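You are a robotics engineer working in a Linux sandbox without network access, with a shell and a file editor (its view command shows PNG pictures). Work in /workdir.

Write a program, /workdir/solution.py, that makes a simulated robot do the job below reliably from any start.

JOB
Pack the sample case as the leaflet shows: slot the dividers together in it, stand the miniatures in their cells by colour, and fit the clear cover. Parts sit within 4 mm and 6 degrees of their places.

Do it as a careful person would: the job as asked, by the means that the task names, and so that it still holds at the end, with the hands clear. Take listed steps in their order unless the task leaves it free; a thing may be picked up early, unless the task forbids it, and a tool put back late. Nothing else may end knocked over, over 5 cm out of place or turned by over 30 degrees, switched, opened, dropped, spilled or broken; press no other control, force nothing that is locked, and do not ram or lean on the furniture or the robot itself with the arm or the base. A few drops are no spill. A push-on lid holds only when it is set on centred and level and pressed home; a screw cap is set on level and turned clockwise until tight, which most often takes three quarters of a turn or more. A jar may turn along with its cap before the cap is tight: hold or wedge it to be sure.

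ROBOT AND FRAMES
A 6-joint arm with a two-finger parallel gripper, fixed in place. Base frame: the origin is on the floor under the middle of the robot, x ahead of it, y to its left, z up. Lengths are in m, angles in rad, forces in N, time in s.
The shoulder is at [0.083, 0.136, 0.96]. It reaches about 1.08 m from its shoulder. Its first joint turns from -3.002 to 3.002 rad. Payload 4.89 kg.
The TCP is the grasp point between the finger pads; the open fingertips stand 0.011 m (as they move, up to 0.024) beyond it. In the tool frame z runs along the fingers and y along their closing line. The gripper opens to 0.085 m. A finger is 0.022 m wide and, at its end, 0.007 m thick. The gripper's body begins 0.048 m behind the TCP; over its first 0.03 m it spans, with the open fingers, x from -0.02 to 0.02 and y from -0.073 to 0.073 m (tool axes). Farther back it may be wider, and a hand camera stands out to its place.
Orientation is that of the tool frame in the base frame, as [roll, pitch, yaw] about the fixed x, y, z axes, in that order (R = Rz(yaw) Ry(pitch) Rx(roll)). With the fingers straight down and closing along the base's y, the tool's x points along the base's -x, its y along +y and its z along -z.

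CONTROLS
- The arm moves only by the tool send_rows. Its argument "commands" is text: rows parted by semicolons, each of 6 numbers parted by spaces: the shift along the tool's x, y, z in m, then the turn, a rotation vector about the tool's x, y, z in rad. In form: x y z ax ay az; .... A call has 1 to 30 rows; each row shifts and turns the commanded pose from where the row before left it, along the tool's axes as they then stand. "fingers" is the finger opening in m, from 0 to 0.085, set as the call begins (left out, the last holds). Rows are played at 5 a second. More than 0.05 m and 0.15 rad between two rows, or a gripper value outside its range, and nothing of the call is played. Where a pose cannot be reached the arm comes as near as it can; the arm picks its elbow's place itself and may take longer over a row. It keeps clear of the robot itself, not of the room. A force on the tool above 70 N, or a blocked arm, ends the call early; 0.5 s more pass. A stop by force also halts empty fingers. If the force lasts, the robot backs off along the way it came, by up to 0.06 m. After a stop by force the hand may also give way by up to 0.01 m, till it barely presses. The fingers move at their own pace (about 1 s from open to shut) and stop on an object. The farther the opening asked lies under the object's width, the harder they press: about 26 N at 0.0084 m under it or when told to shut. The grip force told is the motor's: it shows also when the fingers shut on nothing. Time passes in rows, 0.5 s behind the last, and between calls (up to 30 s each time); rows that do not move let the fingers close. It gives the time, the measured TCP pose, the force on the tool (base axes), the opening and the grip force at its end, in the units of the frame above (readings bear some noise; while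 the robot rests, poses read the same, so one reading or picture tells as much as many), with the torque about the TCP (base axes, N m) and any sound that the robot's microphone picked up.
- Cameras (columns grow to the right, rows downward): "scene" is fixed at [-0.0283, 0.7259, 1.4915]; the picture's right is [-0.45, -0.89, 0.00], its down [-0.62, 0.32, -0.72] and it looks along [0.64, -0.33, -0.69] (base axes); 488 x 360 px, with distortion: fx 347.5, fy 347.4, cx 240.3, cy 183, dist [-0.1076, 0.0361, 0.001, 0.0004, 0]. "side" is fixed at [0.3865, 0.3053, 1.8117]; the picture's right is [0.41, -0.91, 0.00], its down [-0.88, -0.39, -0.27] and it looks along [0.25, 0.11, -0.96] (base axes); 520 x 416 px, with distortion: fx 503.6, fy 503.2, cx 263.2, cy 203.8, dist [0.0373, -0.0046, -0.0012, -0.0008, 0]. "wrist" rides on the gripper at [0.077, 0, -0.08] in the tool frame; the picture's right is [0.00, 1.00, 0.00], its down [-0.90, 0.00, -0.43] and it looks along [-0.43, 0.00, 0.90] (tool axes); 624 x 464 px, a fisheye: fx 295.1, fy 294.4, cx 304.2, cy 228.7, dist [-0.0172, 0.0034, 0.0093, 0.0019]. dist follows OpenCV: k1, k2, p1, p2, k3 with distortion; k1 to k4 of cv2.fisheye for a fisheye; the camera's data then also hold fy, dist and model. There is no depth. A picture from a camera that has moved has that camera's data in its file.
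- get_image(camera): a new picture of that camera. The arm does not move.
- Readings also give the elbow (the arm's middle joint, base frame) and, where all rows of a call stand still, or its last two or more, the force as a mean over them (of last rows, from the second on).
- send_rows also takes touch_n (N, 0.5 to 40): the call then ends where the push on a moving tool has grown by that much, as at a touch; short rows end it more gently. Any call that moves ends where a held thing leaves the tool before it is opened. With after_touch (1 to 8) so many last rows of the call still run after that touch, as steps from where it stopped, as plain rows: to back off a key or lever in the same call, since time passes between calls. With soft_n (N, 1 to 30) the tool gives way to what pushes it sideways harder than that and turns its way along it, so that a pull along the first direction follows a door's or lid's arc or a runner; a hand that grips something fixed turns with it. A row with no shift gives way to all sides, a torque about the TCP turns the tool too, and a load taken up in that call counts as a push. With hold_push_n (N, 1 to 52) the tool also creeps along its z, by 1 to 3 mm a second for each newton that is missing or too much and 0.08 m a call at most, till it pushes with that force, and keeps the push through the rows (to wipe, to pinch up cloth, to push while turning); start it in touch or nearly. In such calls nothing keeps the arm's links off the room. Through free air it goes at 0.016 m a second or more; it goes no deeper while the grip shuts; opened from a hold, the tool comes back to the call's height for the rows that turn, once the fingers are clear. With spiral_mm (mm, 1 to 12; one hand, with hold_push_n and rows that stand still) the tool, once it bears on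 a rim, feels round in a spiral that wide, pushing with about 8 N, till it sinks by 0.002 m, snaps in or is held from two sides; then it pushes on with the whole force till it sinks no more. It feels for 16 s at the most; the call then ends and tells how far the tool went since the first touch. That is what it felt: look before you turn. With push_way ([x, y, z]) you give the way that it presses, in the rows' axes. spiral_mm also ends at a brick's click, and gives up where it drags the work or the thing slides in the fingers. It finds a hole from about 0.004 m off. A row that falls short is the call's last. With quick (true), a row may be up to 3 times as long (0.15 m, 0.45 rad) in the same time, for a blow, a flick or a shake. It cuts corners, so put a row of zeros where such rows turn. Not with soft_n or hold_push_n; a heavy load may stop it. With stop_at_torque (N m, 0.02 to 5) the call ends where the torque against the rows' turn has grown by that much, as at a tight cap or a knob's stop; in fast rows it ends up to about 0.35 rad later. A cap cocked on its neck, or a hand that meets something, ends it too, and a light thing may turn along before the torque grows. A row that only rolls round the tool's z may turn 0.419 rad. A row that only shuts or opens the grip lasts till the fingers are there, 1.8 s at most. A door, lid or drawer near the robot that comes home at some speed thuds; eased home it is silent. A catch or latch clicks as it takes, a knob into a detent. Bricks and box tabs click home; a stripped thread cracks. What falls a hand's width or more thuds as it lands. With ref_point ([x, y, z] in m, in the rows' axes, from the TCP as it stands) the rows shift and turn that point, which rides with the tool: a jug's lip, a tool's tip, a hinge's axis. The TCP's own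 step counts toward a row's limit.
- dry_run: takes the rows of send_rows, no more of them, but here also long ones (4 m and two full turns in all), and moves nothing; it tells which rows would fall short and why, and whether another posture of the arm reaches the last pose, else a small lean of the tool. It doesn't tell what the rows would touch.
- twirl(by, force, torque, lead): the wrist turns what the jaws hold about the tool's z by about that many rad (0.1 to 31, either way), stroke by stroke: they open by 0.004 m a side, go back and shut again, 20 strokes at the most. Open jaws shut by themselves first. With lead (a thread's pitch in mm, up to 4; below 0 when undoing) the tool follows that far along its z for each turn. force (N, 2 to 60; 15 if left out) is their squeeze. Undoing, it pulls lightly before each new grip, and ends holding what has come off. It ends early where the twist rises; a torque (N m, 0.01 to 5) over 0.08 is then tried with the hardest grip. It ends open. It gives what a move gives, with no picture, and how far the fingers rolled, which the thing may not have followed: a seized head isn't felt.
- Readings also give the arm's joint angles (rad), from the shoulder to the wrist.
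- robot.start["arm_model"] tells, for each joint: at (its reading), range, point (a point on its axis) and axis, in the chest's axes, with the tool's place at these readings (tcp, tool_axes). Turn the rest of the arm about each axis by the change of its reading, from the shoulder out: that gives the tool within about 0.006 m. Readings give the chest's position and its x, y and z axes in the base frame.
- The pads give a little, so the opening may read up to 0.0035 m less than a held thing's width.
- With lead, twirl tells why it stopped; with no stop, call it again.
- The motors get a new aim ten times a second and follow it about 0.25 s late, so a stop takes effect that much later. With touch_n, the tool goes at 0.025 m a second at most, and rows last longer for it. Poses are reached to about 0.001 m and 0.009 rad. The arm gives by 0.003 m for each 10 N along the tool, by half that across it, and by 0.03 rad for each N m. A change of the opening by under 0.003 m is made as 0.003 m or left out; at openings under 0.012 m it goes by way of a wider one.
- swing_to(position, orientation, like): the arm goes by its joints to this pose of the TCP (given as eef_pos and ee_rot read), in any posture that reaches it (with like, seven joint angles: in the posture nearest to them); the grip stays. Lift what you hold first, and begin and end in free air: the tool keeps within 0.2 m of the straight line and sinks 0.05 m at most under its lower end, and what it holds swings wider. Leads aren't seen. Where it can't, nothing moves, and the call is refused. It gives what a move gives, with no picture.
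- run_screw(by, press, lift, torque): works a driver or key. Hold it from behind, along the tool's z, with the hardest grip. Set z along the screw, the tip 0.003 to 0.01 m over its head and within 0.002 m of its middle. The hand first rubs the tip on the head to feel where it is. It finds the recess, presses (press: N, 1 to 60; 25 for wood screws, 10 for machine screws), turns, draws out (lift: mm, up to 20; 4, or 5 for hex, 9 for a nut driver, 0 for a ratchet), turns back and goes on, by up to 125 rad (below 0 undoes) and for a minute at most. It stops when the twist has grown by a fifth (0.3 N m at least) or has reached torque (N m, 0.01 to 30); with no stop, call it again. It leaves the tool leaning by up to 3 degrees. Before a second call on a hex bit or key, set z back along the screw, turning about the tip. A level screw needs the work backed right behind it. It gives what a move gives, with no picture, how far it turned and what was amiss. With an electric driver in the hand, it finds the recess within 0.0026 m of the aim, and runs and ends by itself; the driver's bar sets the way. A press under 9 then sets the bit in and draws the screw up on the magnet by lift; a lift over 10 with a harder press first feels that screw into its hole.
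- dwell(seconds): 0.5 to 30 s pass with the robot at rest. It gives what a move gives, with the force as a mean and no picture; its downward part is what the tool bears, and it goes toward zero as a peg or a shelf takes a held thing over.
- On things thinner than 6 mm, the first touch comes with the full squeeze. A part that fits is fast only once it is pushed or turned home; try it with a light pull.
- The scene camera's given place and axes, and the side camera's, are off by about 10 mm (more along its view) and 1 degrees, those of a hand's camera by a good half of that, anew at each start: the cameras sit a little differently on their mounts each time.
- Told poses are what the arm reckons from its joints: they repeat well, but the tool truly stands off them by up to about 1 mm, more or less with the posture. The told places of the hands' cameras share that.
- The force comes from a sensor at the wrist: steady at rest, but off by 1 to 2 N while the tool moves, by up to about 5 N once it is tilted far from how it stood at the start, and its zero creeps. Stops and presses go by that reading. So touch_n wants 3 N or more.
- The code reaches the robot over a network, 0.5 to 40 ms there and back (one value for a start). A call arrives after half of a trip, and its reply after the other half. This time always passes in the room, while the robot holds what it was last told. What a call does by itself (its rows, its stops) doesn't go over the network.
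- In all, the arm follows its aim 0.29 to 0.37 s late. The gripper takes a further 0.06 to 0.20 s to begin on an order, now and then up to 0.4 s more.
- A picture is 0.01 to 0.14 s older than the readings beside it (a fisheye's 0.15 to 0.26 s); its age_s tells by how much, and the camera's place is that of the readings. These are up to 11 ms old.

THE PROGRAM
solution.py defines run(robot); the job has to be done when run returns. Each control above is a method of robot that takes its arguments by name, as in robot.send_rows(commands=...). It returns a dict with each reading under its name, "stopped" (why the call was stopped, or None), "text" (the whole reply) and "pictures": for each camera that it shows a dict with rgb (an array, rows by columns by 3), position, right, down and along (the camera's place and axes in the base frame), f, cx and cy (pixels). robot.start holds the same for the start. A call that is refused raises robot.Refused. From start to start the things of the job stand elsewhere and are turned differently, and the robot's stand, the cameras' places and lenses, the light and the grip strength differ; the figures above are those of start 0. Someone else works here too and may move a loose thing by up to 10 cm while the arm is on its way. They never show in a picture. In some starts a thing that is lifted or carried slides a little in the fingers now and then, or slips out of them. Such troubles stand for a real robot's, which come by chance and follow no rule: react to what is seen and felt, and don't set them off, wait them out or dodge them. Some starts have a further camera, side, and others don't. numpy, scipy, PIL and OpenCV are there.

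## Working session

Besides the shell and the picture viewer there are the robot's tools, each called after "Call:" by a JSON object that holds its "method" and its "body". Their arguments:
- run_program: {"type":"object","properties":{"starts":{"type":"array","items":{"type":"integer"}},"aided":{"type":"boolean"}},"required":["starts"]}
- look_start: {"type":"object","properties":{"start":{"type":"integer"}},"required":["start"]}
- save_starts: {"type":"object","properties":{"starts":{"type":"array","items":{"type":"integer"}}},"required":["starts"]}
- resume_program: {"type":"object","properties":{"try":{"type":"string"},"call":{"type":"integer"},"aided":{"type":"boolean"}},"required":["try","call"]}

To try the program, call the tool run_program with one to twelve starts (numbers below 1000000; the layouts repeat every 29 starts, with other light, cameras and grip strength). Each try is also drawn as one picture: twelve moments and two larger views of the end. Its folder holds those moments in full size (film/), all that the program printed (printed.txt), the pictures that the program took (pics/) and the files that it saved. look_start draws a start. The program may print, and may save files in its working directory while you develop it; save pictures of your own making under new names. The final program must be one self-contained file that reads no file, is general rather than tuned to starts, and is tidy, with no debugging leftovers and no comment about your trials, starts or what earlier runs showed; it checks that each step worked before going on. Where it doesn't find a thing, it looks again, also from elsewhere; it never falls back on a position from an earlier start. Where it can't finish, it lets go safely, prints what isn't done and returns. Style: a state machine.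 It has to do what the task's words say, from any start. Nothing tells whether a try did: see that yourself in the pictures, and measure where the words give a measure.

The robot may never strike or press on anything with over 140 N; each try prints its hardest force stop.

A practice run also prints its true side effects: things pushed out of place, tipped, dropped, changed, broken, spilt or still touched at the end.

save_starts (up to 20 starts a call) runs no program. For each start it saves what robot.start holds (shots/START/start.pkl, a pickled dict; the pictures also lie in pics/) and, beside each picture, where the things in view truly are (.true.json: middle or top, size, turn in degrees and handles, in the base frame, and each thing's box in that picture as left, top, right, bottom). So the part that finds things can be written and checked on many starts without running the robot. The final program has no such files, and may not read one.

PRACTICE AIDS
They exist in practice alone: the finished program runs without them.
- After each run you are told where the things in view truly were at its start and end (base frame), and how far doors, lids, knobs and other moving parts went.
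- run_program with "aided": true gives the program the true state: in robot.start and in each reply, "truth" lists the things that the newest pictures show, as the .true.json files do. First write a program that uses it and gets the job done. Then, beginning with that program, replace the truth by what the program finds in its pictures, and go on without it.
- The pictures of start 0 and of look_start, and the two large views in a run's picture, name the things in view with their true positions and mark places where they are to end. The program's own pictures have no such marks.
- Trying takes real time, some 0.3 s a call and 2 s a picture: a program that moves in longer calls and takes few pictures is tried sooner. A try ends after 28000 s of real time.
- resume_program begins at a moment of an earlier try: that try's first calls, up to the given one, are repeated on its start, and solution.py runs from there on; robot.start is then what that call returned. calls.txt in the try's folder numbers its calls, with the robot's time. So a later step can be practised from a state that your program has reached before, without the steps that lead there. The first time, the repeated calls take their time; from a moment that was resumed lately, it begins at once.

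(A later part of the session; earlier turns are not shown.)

```bash
cd /workdir/dev; ls; wc -l p*.py; cat mk.sh inj.sh f.sh n.sh; cat devtail.py
```

```text
build.sh
cal0.npy
data.py
devtail.py
ed.py
f.sh
fit0.py
geo.py
inj.sh
mk.sh
mont.py
mounts.pkl
n.sh
ov.py
p1_arm.py
p2_eye.py
p3_find.py
p3b_fallen.py
p4_old.py
p4_plan.py
p5_job.py
p5_old.py
sh.py
slides.py
stop.sh
t1.py
t10.py
t11.py
t12.py
t13.py
t14.py
t15.py
t16.py
t17.py
t18.py
t19.py
t2.py
t20.py
t21.py
t22.py
t23.py
t24.py
t25.py
t26.py
t27.py
t28.py
t29.py
t3.py
t30.py
t31.py
t32.py
t33.py
t34.py
t35.py
t36.py
t37.py
t38.py
t39.py
t4.py
t40.py
t41.py
t42.py
t43.py
t44.py
t45.py
t5.py
t6.py
t7.py
t8.py
t9.py
tab.py
v1.py
v2.py
x_data.py
x_div.py
xlib.py
   209 p1_arm.py
   337 p2_eye.py
   206 p3_find.py
   135 p3b_fallen.py
   129 p4_old.py
   195 p4_plan.py
   636 p5_job.py
   446 p5_old.py
  2293 total
#!/bin/sh
cd /workdir/dev; if [ "$1" = final ]; then cat p1_arm.py p2_eye.py p3_find.py p3b_fallen.py p4_plan.py p5_job.py > ../solution.py; else cat p1_arm.py p2_eye.py p3_find.py p3b_fallen.py p4_plan.py p5_job.py devtail.py > ../solution.py; fi; cd /workdir/tmp; python3 -c "exec(open('../solution.py').read())" && wc -l ../solution.py
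#!/bin/sh
# usage: inj.sh 'INJECT expr' salt
sed -i "s/^INJECT=.*/INJECT=$1; SALT=${2:-0}/" /workdir/dev/devtail.py; /workdir/dev/mk.sh
#!/bin/sh
# usage: f.sh run step : the gist of one step
awk -v s="$2" '/^STATE/{on=($3==s)} on' /workdir/runs/$1/notes.txt | grep -E "STATE|fallen|grasp|INJECT|stopped|ease_down|'fingers': 0.0}|heard" | sed -e 's/stopped in row \([0-9]*\): the force on the tool changed.*/TOUCH r\1/' -e "s/{'touch_n': \([0-9.]*\)}/t\1/" -e 's/  */ /g' -e 's/^STATE \([a-z_]*\).*/@\1/' | cut -c1-110 | awk '/^@/{printf "%s ",$0; next} {print}'
#!/bin/sh
# usage: n.sh run 'start pattern' count [occurrence]
awk -v p="$2" -v n="$3" -v o="${4:-1}" '$0~p && !f {k++; if(k==o) f=1} f && c<n {print; c++}' /workdir/runs/$1/notes.txt | sed -e 's/stopped in row \([0-9]*\): the force on the tool changed.*/TOUCH r\1/' -e "s/{'touch_n': \([0-9.]*\)}/t\1/" -e 's/  */ /g' | cut -c1-150


# ======== development only
import pickle, time, traceback
INJECT=[(range(0,3),1)]; SALT=5
STOP=99
ROWS=11
GATHER=False
ONLY=True
_first=[]
np.set_printoptions(suppress=True,linewidth=200,precision=2)
_notes=open('notes.txt','a')
def note(*a): print(*a,file=_notes,flush=True)
class Recorder:
    def __init__(s, robot):
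        s._r = robot; s.start = robot.start; s.Refused = robot.Refused; s.log = [('start', {}, robot.start)]; s.n = 0; s.state=''; s.pics=0
    def __getattr__(s, name):
        f = getattr(s._r, name)
        def call(**kw):
            if name=='get_image': s.pics+=1; s.tag('%d'%s.pics); note('  PIC',s.pics)
            r = f(**kw); s.n += 1; s.log.append((name, kw, r))
            if 'eef_pos' in r:
                snd=[l for l in r['text'].split('\n') if any(w in l.lower() for w in ('sound','heard','click','thud'))]
                note('  #%d'%s.n,'t%.0f'%r['clock'],kw.get('commands','').count(';')+1,{k:v for k,v in kw.items() if k!='commands'} or '',np.round(np.array(r['eef_pos'])*1e3,1),'F',np.array(r.get('mean force',r['ft_force'])),'w%.1f'%(r['gripper_width']*1e3),(r['stopped'] or '')[:70],*snd)
            return r
        return call
    def tag(s, name, **kw): s.log.append(('tag', dict(kw, name=name), None))
    def dump(s): pickle.dump(s.log, open('log.pkl', 'wb'))
_fit=fit
def fit(views,pose,looks,*a,**k):
    r=_fit(views,pose,looks,*a,**k); name=[n for n,l in LOOKS.items() if l is looks]; d=pose.to(r.pose)*1e3
    if name!=['red']: note('    fit',name and name[0],'%.2f'%r.support,r.spots,np.round(d,1),'sp',np.round(r.spread[:2]*1e3,2))
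    return r
def _wrap(name):
    f=getattr(Packer,name)
    def g(s,*a,**k):
        r=f(s,*a,**k); note('    %s ->'%name,'%.1f mm'%(r*1e3) if isinstance(r,float) else r); return r
    setattr(Packer,name,g)
for _n in ('ease_down',): _wrap(_n)
_fm=find_miniatures
def find_miniatures(views,centre,radius):
    r=_fm(views,centre,radius); note('    minis',[(p.kind[0],tuple(np.round((p.pose.p-centre)[:2]*1e3,1).tolist())) for p in sorted(r,key=lambda p:p.apart(centre))[:3]],len(r)); return r
_seq=[]
def _state(name):
    f=getattr(Packer,name)
    def g(s):
        note('STATE',name,s.step,s.part and s.part.kind); _seq.append((name,s.step))
        P=lambda p:p and (p.p,p.R)
        s.robot.log.append(('state',dict(name=name,step=s.step,hold=P(s.hold),mount=P(s.mount),case=s.case and P(s.case.pose),seat=P(s.seat),table=s.table,kind=s.part and s.part.kind,done=set(s.done),loose=[(p.kind,P(p.pose),p.astray) for p in s.loose],part=s.part and P(s.part.pose),rack=s.rack and P(s.rack.pose)),None))
        if GATHER and name=='take_stock' and s.step is not None:
            T=[o for k,kw,r in s.robot.log[-30:] if k=='get_image' for o in r['truth'] if 'divider' in o['name']]
            known=[p for p in s.things() if p.kind in DIVIDERS]
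            o=max(T,key=lambda o:min([np.linalg.norm(p.middle-o['centre']) for p in known])); print({k:v for k,v in o.items() if k not in('box','size')})
            s.robot.log.append(('state',dict([kw for k,kw,r in s.robot.log if k=='state'][-1],name='gather',lost=o),None))
            s.look_around(np.array(o['centre']),0); raise GiveUp('GATHER')
        if name=='approach' and (s.step>=STOP or (ONLY and not _drops and _first and _first[0] in s.done)): raise GiveUp('STOP')
        if name=='carry' and s.step in _drops and (s.squared==_drops[s.step][1]): _now.append(_drops.pop(s.step)[0])
        return f(s)
    setattr(Packer,name,g)
_drops={}; _now=[]
_play=Arm.play
def _injected(s,poses,**o):
    if not _now: return _play(s,poses,**o)
    k=max(1,min(len(poses)-3,int(_now.pop()*min(len(poses),ROWS)))); note('  INJECT drop at row',k,'of',len(poses))
    _play(s,poses[:k]); _play(s,poses[k:k+3],fingers=0.05); _play(s,[s.aim],fingers=0.0); return False
Arm.play=_injected
_ff=find_fallen_miniature
def find_fallen_miniature(views,cap,roofs):
    p,sc=_ff(views,cap,roofs); note('    fallen',p.kind,'%.2f'%sc,'cap',np.round(cap*1e3),'mid',np.round(p.pose([0,0,.049])*1e3),'tilt %.0f'%np.degrees(np.arccos(p.pose.R[2,2]))); return p,sc
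_fd=find_fallen_divider
def find_fallen_divider(views,kind,*a):
    p,sc=_fd(views,kind,*a); T=[o for o in (_R[0].log[-1][2] or {}).get('truth',[]) if kind in o['name']]
    o=min(T,key=lambda o:np.linalg.norm(p.middle-o['centre']),default=None)
    note('    fallen',kind,'%.2f'%sc,np.round(p.middle*1e3),'tilt %.0f'%np.degrees(np.arccos(p.pose.R[2,2])),*(('err',np.round((p.middle-o['centre'])*1e3,1),'true tilt',o.get('tilt',0)) if o else ())); return p,sc
_R=[]
_bg=best_grasp
def best_grasp(part,places,roofs,misses=0):
    g,l=_bg(part,places,roofs,misses)
    if l>0 or part.astray: note('    grasp lack %.1f'%(l*1e3),'thick %.0f'%(g.thickness*1e3),'tilt %.0f'%np.degrees(np.arccos(-g.hand.R[2,2])),'phi %.0f'%np.degrees(np.arccos(-g.hold.R[2,2])),'slant %.2f'%g.hand.R[2,1],'extra %.0f'%(g.extra*1e3),'at',np.round(g.hold.inverse()([0,0,fingertip(g.thickness)])*1e3))
    return g,l
_src=[n for n,f in vars(Packer).items() if callable(f) and f.__code__.co_argcount==1 and n not in ('work','packed','things','roofs','to_do','resting_places','free_slots','free_spots','ledges','holding','look','let_go','withdraw') and f.__name__!='g']
for _n in _src: _state(_n)
def run(robot):
    robot=Recorder(robot); t=time.time(); _R.append(robot)
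    rng=np.random.default_rng(int(abs(robot.start['pictures']['scene']['position'][0])*1e5)+SALT)
    for steps,n in INJECT:
        for k in rng.permutation(steps)[:n]: _drops[int(k)]=(rng.uniform(0.35,1.0),False)
    _first.extend(sorted(_drops)[-1:])
    print('drops',{k:round(v[0],2) for k,v in sorted(_drops.items())})
    if GATHER: Packer.to_do=lambda s,f=Packer.to_do: f(s)[:1]
    try: Packer(robot).work()
    except Exception: note(traceback.format_exc()); print(traceback.format_exc()[-600:])
    finally: robot.dump()
    c=collections.Counter(_seq); import resource; print('MB',resource.getrusage(0).ru_maxrss//1024,'calls',robot.n,'pics',robot.pics,'real %.0f'%(time.time()-t),'repeats',{'%s%s'%k:v for k,v in c.items() if v>1})
```

```bash
cd /workdir/dev; cat p1_arm.py p2_eye.py
```

```text
import collections
import functools
import itertools
import math
from dataclasses import dataclass

import cv2
import numpy as np
from scipy.ndimage import gaussian_filter1d, maximum_filter1d
from scipy.spatial.transform import Rotation

MM = 0.001
DEG = math.pi / 180
UP = np.array([0.0, 0.0, 1.0])


# ---------------------------------------------------------------- geometry

def unit(v):
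    return v / np.linalg.norm(v, axis=-1, keepdims=True)


def wrap(angle, period=2 * math.pi):
    return (angle + period / 2) % period - period / 2


def heading(angle):
    return np.array([math.cos(angle), math.sin(angle), 0.0])


def bearing(v):
    return math.atan2(v[1], v[0])


def span(v):
    """A vector's length on the table's plane."""
    return math.hypot(v[0], v[1])


def turn(rotvec):
    return cv2.Rodrigues(np.asarray(rotvec, float))[0]


def turn_of(matrix):
    return Rotation.from_matrix(matrix).as_rotvec()


class Pose:
    """A rigid placement: position p and axes R (as columns)."""

    def __init__(self, p=(0, 0, 0), R=None):
        self.p = np.array(p, float)
        self.R = np.eye(3) if R is None else np.array(R, float)

    @staticmethod
    def level(p, yaw):
        return Pose(p, turn(yaw * UP))

    @property
    def yaw(self):
        return bearing(self.R[:, 0])

    def __matmul__(self, other):
        return Pose(self(other.p), self.R @ other.R)

    def __call__(self, points):
        return np.asarray(points, float) @ self.R.T + self.p

    def inverse(self):
        return Pose(-self.p @ self.R, self.R.T)

    def shifted(self, by):
        return Pose(self.p + by, self.R)

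    def raised(self, by):
        return self.shifted(by * UP)

    def at_height(self, z):
        return self.raised(z - self.p[2])

    def nudged(self, twist):
        """The pose after a shift and a turn in its own axes."""
        return self @ Pose(twist[:3], turn(twist[3:]))

    def to(self, other):
        """The shift and turn in its own axes that lead to another pose."""
        step = self.inverse() @ other
        return np.r_[step.p, turn_of(step.R)]


def hand_axes(facing, lean=0.0):
    """Tool axes with the fingers down and the camera looking along `facing`; `lean` swings the tips that way."""
    ahead, left = heading(facing), heading(facing + math.pi / 2)
    return turn(-lean * left) @ np.column_stack([-ahead, left, -UP])


# ---------------------------------------------------------------- the arm

SHOULDER = np.array([0.06, 0.0, 0.96])
WRIST_OFFSET, WRIST_LINK, HAND_LENGTH = 0.133, 0.100, 0.242
STRETCH = 0.811
ROLL_LIMIT = 165 * DEG
CAMERA_ON_HAND = np.array([0.077, 0.0, -0.080])
ROW_SHIFT, ROW_TURN, ROWS_PER_CALL = 0.045, 0.14, 30


def wrist_frame(pose):
    """The wrist's place from the shoulder, the first joint's angle and the directions of the two wrist links."""
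    z = pose.R[:, 2]
    wrist = pose.p - HAND_LENGTH * z - SHOULDER
    swing = bearing(wrist) - math.asin(min(1.0, WRIST_OFFSET / span(wrist)))
    across = heading(swing + math.pi / 2)
    return wrist, swing, across, unit(np.cross(z, across))


def posture(pose):
    """Shoulder-to-wrist distance, first joint and last joint that a tool pose needs."""
    wrist, swing, across, link = wrist_frame(pose)
    stretch = np.linalg.norm(wrist - WRIST_LINK * link - WRIST_OFFSET * across)
    roll = math.atan2(-pose.R[:, 0] @ np.cross(pose.R[:, 2], link), -pose.R[:, 0] @ link)
    return stretch, swing, roll


def wrist_points(pose):
    """Points on the underside of the wrist's housings."""
    wrist, _, across, link = wrist_frame(pose)
    spine = np.array([(0, 0), (0.05, 0), (0.11, 0), (0.1, 0.06), (0.1, 0.12), (0.1, 0.16)]) @ [link, across]
    rim = [0.025 * heading(k * math.pi / 2) - 0.045 * UP for k in range(4)]
    return (SHOULDER + wrist - spine[:, None] + rim).reshape(-1, 3)


def drawn_in(pose):
    """The pose moved towards the shoulder as far as the arm's length demands."""
    inward = -heading(bearing(pose.p - SHOULDER))
    for _ in range(20):
        excess = posture(pose)[0] - STRETCH - 0.002
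        if excess < 0:
            break
        pose = pose.shifted(inward * (excess + 0.0005))
    return pose


def blend(start, goal):
    """A function from 0..1 to the poses of a straight move that keeps the last joint in range."""
    ends = []
    for pose in (start, goal):
        z = pose.R[:, 2]
        axis = np.cross(-UP, z)
        tilt = axis * math.acos(np.clip(-z[2], -1, 1)) / max(np.linalg.norm(axis), 1e-9)
        facing = bearing(-turn(-tilt) @ pose.R[:, 0])
        _, swing, roll = posture(pose)
        ends.append(np.r_[pose.p, turn(-facing * UP) @ tilt, swing - roll + wrap(facing - swing + roll)])

    def between(share):
        v = ends[0] + share * (ends[1] - ends[0])
        return Pose(v[:3], turn(v[6] * UP) @ turn(v[3:6]) @ hand_axes(0.0))

    return between, abs(ends[1][6] - ends[0][6]) + np.linalg.norm(ends[1][3:6] - ends[0][3:6])


class Arm:
    """Moves the tool in base coordinates and keeps the newest readings."""

    def __init__(self, robot):
        self.robot = robot
        self.note(robot.start)
        self.aim = self.pose

    def note(self, reply):
        self.pose = Pose(reply["eef_pos"], Rotation.from_euler("xyz", reply["ee_rot"]).as_matrix())
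        self.force = np.array(reply.get("mean force", reply["ft_force"]), float)
        self.width = reply["gripper_width"]
        self.stopped = reply["stopped"]

    def play(self, poses, **options):
        """Sends the poses as rows; True if the tool came to the last of them."""
        for first in range(0, len(poses), ROWS_PER_CALL):
            batch = poses[first:first + ROWS_PER_CALL]
            rows = [before.to(after) for before, after in zip([self.aim] + batch, batch)]
            self.note(self.robot.send_rows(commands=";".join(" ".join("%.6f" % v for v in row) for row in rows),
                                           **options))
            miss = batch[-1].to(self.pose)
            gap = np.linalg.norm(miss[:3]) + 0.1 * np.linalg.norm(miss[3:])
            if self.stopped or gap > 12 * MM:
                self.aim = self.pose
                return False
            self.aim = batch[-1].nudged(miss * (1.0 if gap > 2.5 * MM else 0.3))
        return True

    def move(self, *goals, step=ROW_SHIFT, rest=0, **options):
        """Straight moves through the goals, with `rest` still rows at the end."""
        poses, start = [], self.aim
        for goal in goals:
            between, angle = blend(start, goal)
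            count = math.ceil(max(np.linalg.norm(goal.p - start.p) / step, angle / ROW_TURN, 1e-6))
            for count in range(count, 4 * count):
                leg = [drawn_in(between((i + 1) / count)) for i in range(count)]
                if all(np.linalg.norm(a.p - b.p) < 0.049 for a, b in zip([start] + leg, leg)):
                    break
            poses += leg
            start = leg[-1]
        return self.play(poses + [start] * rest, **options)

    def feel(self, goal, newtons=5.0, step=5 * MM, rest=0):
        """A slow move that ends at a touch; True if it touched."""
        return not self.move(goal, step=step, rest=rest, touch_n=newtons)

    def fingers(self, opening):
        self.play([self.aim], fingers=opening)


# ---------------------------------------------------------------- pictures

def ramp(value, low, high):
    return np.clip((value - low) / (high - low), 0, 1)


def box(x, y, z):
    """Corners of a box; a number stands for a span about zero. All in mm."""
    spans = [(-s / 2, s / 2) if np.isscalar(s) else s for s in (x, y, z)]
    return np.array(list(itertools.product(*spans)), float) * MM


def lathe(*profile):
    """Points of a round solid from (radius, height) pairs in mm."""
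    angles = np.linspace(0, 2 * math.pi, 48, endpoint=False)
    return np.vstack([np.c_[r * np.cos(angles), r * np.sin(angles), np.full(48, z)] for r, z in profile]) * MM


def fingertip(opening):
    """How far the fingertips stand beyond the TCP."""
    return float(np.interp(opening, [0.0, 0.02, 0.04, 0.06, 0.085], [0.024, 0.0237, 0.022, 0.0185, 0.011]))


def camera_on_hand():
    along = unit(np.array([-0.43, 0.0, 0.903]))
    right = np.array([0.0, 1.0, 0.0])
    return Pose(CAMERA_ON_HAND, np.column_stack([right, np.cross(along, right), along]))


class View:
    """A picture of the hand camera, with colours relative to the grey of the table."""

    def __init__(self, picture, hand, opening, mount=None):
        self.hand = hand
        self.pose = hand @ (mount or camera_on_hand())
        self.focal = np.array([picture["f"], picture["fy"]], float)
        self.centre = np.array([picture["cx"], picture["cy"]], float)
        self.bend = np.array(picture["dist"], float)
        rgb = picture["rgb"].astype(np.float32)
        self.clear = self.unhidden(rgb.shape[:2], opening, 2.0 if mount else 9.0)
        seen = rgb[self.clear > 0]
        pale = seen[np.ptp(seen, axis=1) < 0.25 * seen.max(axis=1)]
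        pale = pale if len(pale) > 500 else seen
        level = pale.sum(axis=1)
        self.rgb = rgb / np.median(pale[level > 0.6 * np.percentile(level, 90)], axis=0)

    def unhidden(self, size, opening, margin):
        """1 where the picture shows the room, 0 on the gripper and outside the lens."""
        rows, columns = np.indices(size)
        clear = np.hypot(columns - self.centre[0], rows - self.centre[1]) < 1.04 * self.focal[0]
        clear = clear.astype(np.uint8)
        half, tip = opening / 2 / MM, fingertip(opening) / MM + margin
        pieces = [box((-20, 20 + margin), (y, y + 20), (-75, -26 + margin)) for y in range(-90, 90, 20)]
        for side in (-1, 1):
            pieces.append(box(22 + 2 * margin, (half - margin, half + 8 + margin), (-30, tip)) * [1, side, 1])
            pieces.append(box(27 + 2 * margin, (half - margin, half + 20 + margin), (-60, tip - 36)) * [1, side, 1])
        for piece in pieces:
            cv2.fillConvexPoly(clear, cv2.convexHull(self.pixels(self.hand(piece)).astype(np.int32)), 0)
        return cv2.erode(clear, np.ones((5, 5), np.uint8), borderValue=0).astype(np.float32)

    def pixels(self, points, pose=None):
        pose = pose or self.pose
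        c = (np.asarray(points) - pose.p) @ pose.R
        radius = np.hypot(c[..., 0], c[..., 1]) + 1e-12
        angle = np.minimum(np.arctan2(radius, c[..., 2]), 1.5)
        bent = angle * np.polyval(np.r_[self.bend[::-1], 1.0], angle * angle)
        return c[..., :2] * (bent / radius)[..., None] * self.focal + self.centre

    @functools.lru_cache(maxsize=28)
    def map(self, name):
        if name in CONTRASTS:
            return self.rgb @ np.array(CONTRASTS[name], np.float32)
        return LIKENESS[name](*cv2.split(cv2.GaussianBlur(self.rgb, (0, 0), 0.8) + 0.03)).astype(np.float32)

    @staticmethod
    def read(image, pixels):
        grid = pixels.astype(np.float32).reshape(-1, pixels.shape[-2], 2)
        values = cv2.remap(image, grid, None, cv2.INTER_LINEAR)
        return values.reshape(pixels.shape[:-1] + image.shape[2:])

    def at(self, name, points):
        """A map's values at points of the room, and whether the picture shows them."""
        pixels = self.pixels(points)
        return self.read(self.map(name), pixels), self.read(self.clear, pixels)


# Linear mixes of red, green and blue in which a part stands out brighter than what is around it.
CONTRASTS = {
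    "brown": (2.7, -2.85, -0.85),
    "yellow": (0.4, 0.6, -1.0),
    "wood": (1.2, 0.4, -1.1),
    "pale": (1 / 3, 1 / 3, 1 / 3),
}


def slits(r, g, b):
    warmth = np.log(np.maximum(1.5 * r - 0.5 * b, 0.03))
    return ramp(cv2.morphologyEx(warmth, cv2.MORPH_BLACKHAT, cv2.getStructuringElement(cv2.MORPH_ELLIPSE, (9, 9))),
                0.05, 0.5)


def rims(*channels):
    slopes = np.gradient(cv2.GaussianBlur(np.log(np.dstack(channels)), (0, 0), 0.7), axis=(0, 1))
    return np.tanh(np.sqrt(np.square(slopes).mean(axis=(0, 3))) / 0.03)


# How much a spot looks like a material, a narrow dark slit or an edge, from 0 to 1.
LIKENESS = {
    "slit": slits,
    "rim": rims,
    "case": lambda r, g, b: (ramp(r / g, 1.04, 1.16) * ramp(g, 0.72, 0.52) * ramp(r / g, 2.6, 2.1)
                             * ramp(g / b, 1.55, 1.3)),
    "gold": lambda r, g, b: (np.maximum(ramp(b / g, 0.66, 0.46), ramp(b / g, 0.93, 0.85) * ramp(g, 1.35, 1.55))
                             * ramp(g / r, 0.55, 0.66) * ramp(g / r, 1.15, 1.05)),
    "brass": lambda r, g, b: ramp(b / g, 0.90, 0.65) * ramp(g / r, 0.60, 0.72) * ramp(g / r, 1.12, 1.02),
    "tan": lambda r, g, b: (ramp(b / g, 0.92, 0.82) * ramp(b / g, 0.35, 0.48) * ramp(g / r, 0.55, 0.65)
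                            * ramp(g / r, 1.05, 0.99)),
    "cream": lambda r, g, b: (ramp(b / g, 0.94, 0.88) * ramp(b / g, 0.62, 0.72) * ramp(g / r, 0.86, 0.92)
                              * ramp(g, 0.3, 0.5)),
    "red": lambda r, g, b: ramp(r / g, 1.6, 2.4) * ramp(r, 0.3, 0.5) * ramp(b / g, 0.7, 0.9),
    "blue": lambda r, g, b: ramp(b / np.maximum(r, g), 1.2, 1.7),
    "green": lambda r, g, b: ramp(g / r, 1.25, 1.8) * ramp(g / b, 1.05, 1.3),
    "white": lambda r, g, b: (ramp(np.minimum(np.minimum(r, g), b) / np.maximum(np.maximum(r, g), b), 0.68, 0.8)
                              * ramp(g, 0.45, 0.7)),
    "ivory": lambda r, g, b: ramp(b / r, 0.62, 0.75) * ramp(b / r, 1.02, 0.95) * ramp(g, 0.5, 1.3),
}


# ---------------------------------------------------------------- fitting outlines

def silhouette(view, points):
    """The corners of a convex solid that lie on its outline, in order around it."""
    towards = unit(points.mean(axis=0) - view.pose.p)
    across = unit(np.cross(towards, view.pose.R[:, 0]))
    local = (points - view.pose.p) @ np.column_stack([across, np.cross(towards, across), towards])
    flat = local[:, :2] / np.maximum(local[:, 2:], 1e-3)
    return points[cv2.convexHull(flat.astype(np.float32), returnPoints=False)[:, 0]]


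def covered(view, rim, points, margin):
    """Whether points are seen inside an outline, or outside it by less than an angle."""
    rays = unit(rim - view.pose.p)
    walls = np.cross(rays, np.roll(rays, -1, axis=0))
    walls = unit(walls[np.linalg.norm(walls, axis=1) > 1e-9])
    walls *= np.sign(walls @ rays.mean(axis=0))[:, None]
    return (unit(points - view.pose.p) @ walls.T).min(axis=1) > -margin


def outline(view, pose, pieces, hiders=(), spacing=4.0):
    """Spots on the visible outline of a part: own coordinates, pixels and outward normals."""
    rims = [silhouette(view, pose(piece)) for piece in pieces]
    points, normals = [], []
    for rim in rims:
        loop = np.vstack([rim, rim[:1]])
        sides = np.diff(loop, axis=0)
        lengths = np.linalg.norm(np.diff(view.pixels(loop), axis=0), axis=1) + 1e-6
        starts = np.r_[0, np.cumsum(lengths)]
        count = max(16, int(starts[-1] / spacing))
        where = (np.arange(count) + 0.5) * starts[-1] / count
        index = np.searchsorted(starts, where) - 1
        spots = loop[index] + sides[index] * ((where - starts[index]) / lengths[index])[:, None]
        outward = unit(np.cross(sides[index], spots - view.pose.p))
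        outward *= np.sign(((spots - rim.mean(axis=0)) * outward).sum(axis=1))[:, None]
        keep = np.ones(count, bool)
        for other in rims:
            if other is not rim:
                keep &= ~covered(view, other, spots, 0.0)
        for other in hiders:
            keep &= ~covered(view, silhouette(view, other), spots, 0.012) | (spots[:, 2] > other[:, 2].max())
        along = unit(view.pixels(spots + 1e-4 * unit(sides[index])) - view.pixels(spots))
        normal = along[:, ::-1] * [1, -1]
        normal *= np.sign(((view.pixels(spots + 1e-4 * outward) - view.pixels(spots)) * normal).sum(axis=1))[:, None]
        points.append(spots[keep])
        normals.append(normal[keep])
    points, normals = np.vstack(points), np.vstack(normals)
    pixels = view.pixels(points)
    shown = view.read(view.clear, pixels) > 0.99 if len(points) else np.zeros(0, bool)
    return pose.inverse()(points[shown]), pixels[shown], normals[shown]


def find_edges(view, contrast, pixels, normals, reach, least):
    """How far out along each normal the contrast drops most, and whether it drops enough."""
    steps = np.arange(-reach - 3, reach + 3.01, 0.5)
    lines = pixels[:, None] + steps[:, None] * normals[:, None]
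    aside = normals[:, None, ::-1] * [1, -1]
    profile = np.mean([view.read(view.map(contrast), lines + k * aside) for k in (-1.2, 0, 1.2)], axis=0)
    drop = -2 * gaussian_filter1d(profile, 1.6, axis=1, order=1)[:, 5:-5]
    steps = steps[5:-5]
    peaks = (drop[:, 1:-1] >= drop[:, :-2]) & (drop[:, 1:-1] > drop[:, 2:])
    merit = np.where(peaks, drop[:, 1:-1] * (1 - 0.5 * (steps[1:-1] / reach) ** 2), 0)
    best = merit.argmax(axis=1) + 1
    before, peak, after = (drop[np.arange(len(best)), best + k] for k in (-1, 0, 1))
    offset = steps[best] + 0.25 * (before - after) / np.minimum(before - 2 * peak + after, -1e-6)
    return offset, (merit.max(axis=1) > 0) & (peak > least)


@dataclass
class Look:
    """Convex pieces of a part whose joint outline shows in one contrast."""
    pieces: list
    contrast: str
    least: float = 0.04


@dataclass
class Fit:
    pose: Pose
    support: float
    spots: int
    spread: np.ndarray
    mount: Pose = None


SLIDING = (1, 1, 0, 0, 0, 0)


def fit(views, pose, looks, freedom, reaches=(10, 6, 3, 2), hiders=(), mount=None):
    """Lays a part's outline onto the edges in the views.

    `freedom` is how far (m, rad) each of the part's six coordinates may be expected to be off.
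    Where a `mount` is given, the camera's seat on the hand is fitted as well.
    """
    give = np.r_[freedom, [0.01] * 3 + [0.02] * 3 if mount else []]
    active = np.flatnonzero(give)
    first_pose, first_mount, state = pose, mount, np.zeros(len(give))

    def placed(values):
        return first_pose.nudged(values[:6]), mount and first_mount.nudged(values[6:])

    def misses(values, marks):
        part, seat = placed(values)
        return np.concatenate([((view.pixels(part(own), seat and view.hand @ seat) - target) * normal).sum(axis=1)
                               for view, own, target, normal in marks])

    result = Fit(pose, 0.0, 0, np.full(6, np.inf), mount)
    for reach in reaches:
        marks, total = [], 0
        for view, look in itertools.product(views, looks):
            if mount:
                view.pose = view.hand @ result.mount
            own, pixels, normals = outline(view, result.pose, look.pieces, hiders)
            total += len(own)
            if len(own):
                offset, found = find_edges(view, look.contrast, pixels, normals, reach, look.least)
                marks.append((view, own[found], (pixels + offset[:, None] * normals)[found], normals[found]))
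        if sum(len(mark[1]) for mark in marks) < 8:
            return Fit(result.pose, 0.0, total, np.full(6, np.inf), result.mount)
        miss = misses(state, marks)
        slopes = np.column_stack([(misses(state + 1e-5 * np.eye(len(give))[k], marks) - miss) / 1e-5 for k in active])
        prior = np.diag(1 / give[active] ** 2)
        change = np.zeros(len(active))
        for scale in np.geomspace(reach / 2, max(reach / 8, 0.35), 6):
            weight = 1 / (1 + ((miss + slopes @ change) / scale) ** 2) ** 2
            normal_matrix = slopes.T @ (slopes * weight[:, None]) + prior
            change = -np.linalg.solve(normal_matrix, slopes.T @ (weight * miss) + prior @ state[active])
        state[active] += change
        spread = np.zeros(len(give))
        spread[active] = np.sqrt(np.diag(np.linalg.inv(normal_matrix)))
        part, seat = placed(state)
        result = Fit(part, np.sum(np.abs(miss + slopes @ change) < 1.0) / total, total, spread[:6], seat)
    return result


# ---------------------------------------------------------------- searching the table

def each(views, name, points):
    """A map's values at the points in each of the views, and whether that view shows them."""
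    return np.array([view.at(name, points) for view in views]).swapaxes(0, 1)


def lay(views, name, points):
    """The mean of a map over the views that show each of the points, steeper looks counting more."""
    total = weights = 0
    for view in views:
        values, shown = view.at(name, points)
        weight = shown * unit(view.pose.p - points)[..., 2] ** 6
        total, weights = total + values * weight, weights + weight
    return (total / (weights + 1e-3)).astype(np.float32)


def shown(views, points):
    """1 at the points that one of the views shows."""
    return np.max([view.read(view.clear, view.pixels(points)) for view in views], axis=0)


class Plan:
    """A square grid on the table, onto which pictures are laid at any height."""

    def __init__(self, centre, radius, pitch, margin=0.14):
        self.pitch, self.z = pitch, centre[2]
        count = round((radius + margin) / pitch)
        ticks = np.arange(-count, count + 1) * pitch
        self.x, self.y = np.meshgrid(centre[0] + ticks, centre[1] + ticks)
        self.inside = np.hypot(self.x - centre[0], self.y - centre[1]) <= radius

    def points(self, height):
        return np.dstack([self.x, self.y, np.full_like(self.x, self.z + height)])

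    def lay(self, views, name, height):
        return lay(views, name, self.points(height))

    def stencil(self, yaw, zones):
        """A kernel that sums the weighted means over rectangular frames (weight, outer size, inner size)."""
        half = math.ceil(max(math.hypot(*outer) for _, outer, _ in zones) * MM / 2 / self.pitch)
        x, y = np.meshgrid(*[np.arange(-half, half + 1) * self.pitch] * 2)
        along = np.abs(x * math.cos(yaw) + y * math.sin(yaw))
        across = np.abs(y * math.cos(yaw) - x * math.sin(yaw))

        def within(size):
            return (ramp(size[0] * MM / 2 - along, -self.pitch / 2, self.pitch / 2)
                    * ramp(size[1] * MM / 2 - across, -self.pitch / 2, self.pitch / 2))

        kernel = 0
        for weight, outer, inner in zones:
            area = within(outer) - (within(inner) if inner else 0)
            kernel = kernel + weight * area / area.sum()
        return kernel.astype(np.float32)

    def peaks(self, score, apart, least, most):
        """Grid indices of the highest scores that lie some way apart."""
        score, found = np.where(self.inside, score, -1), []
        while len(found) < most and score.max() > least:
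            index = np.unravel_index(score.argmax(), score.shape)
            found.append(index)
            score[np.hypot(self.x - self.x[index], self.y - self.y[index]) < apart] = -1
        return found

    def search(self, image, zones, least, most=3, step=5 * DEG):
        """The best level poses for a rectangular pattern."""
        best, yaws = np.zeros_like(image), np.zeros_like(image)
        for yaw in np.arange(0, math.pi, step):
            score = cv2.filter2D(image, -1, self.stencil(yaw, zones), borderType=cv2.BORDER_CONSTANT)
            yaws[score > best] = yaw
            best = np.maximum(best, score)
        return [Pose.level([self.x[i], self.y[i], self.z], yaws[i]) for i in self.peaks(best, 0.06, least, most)]
```

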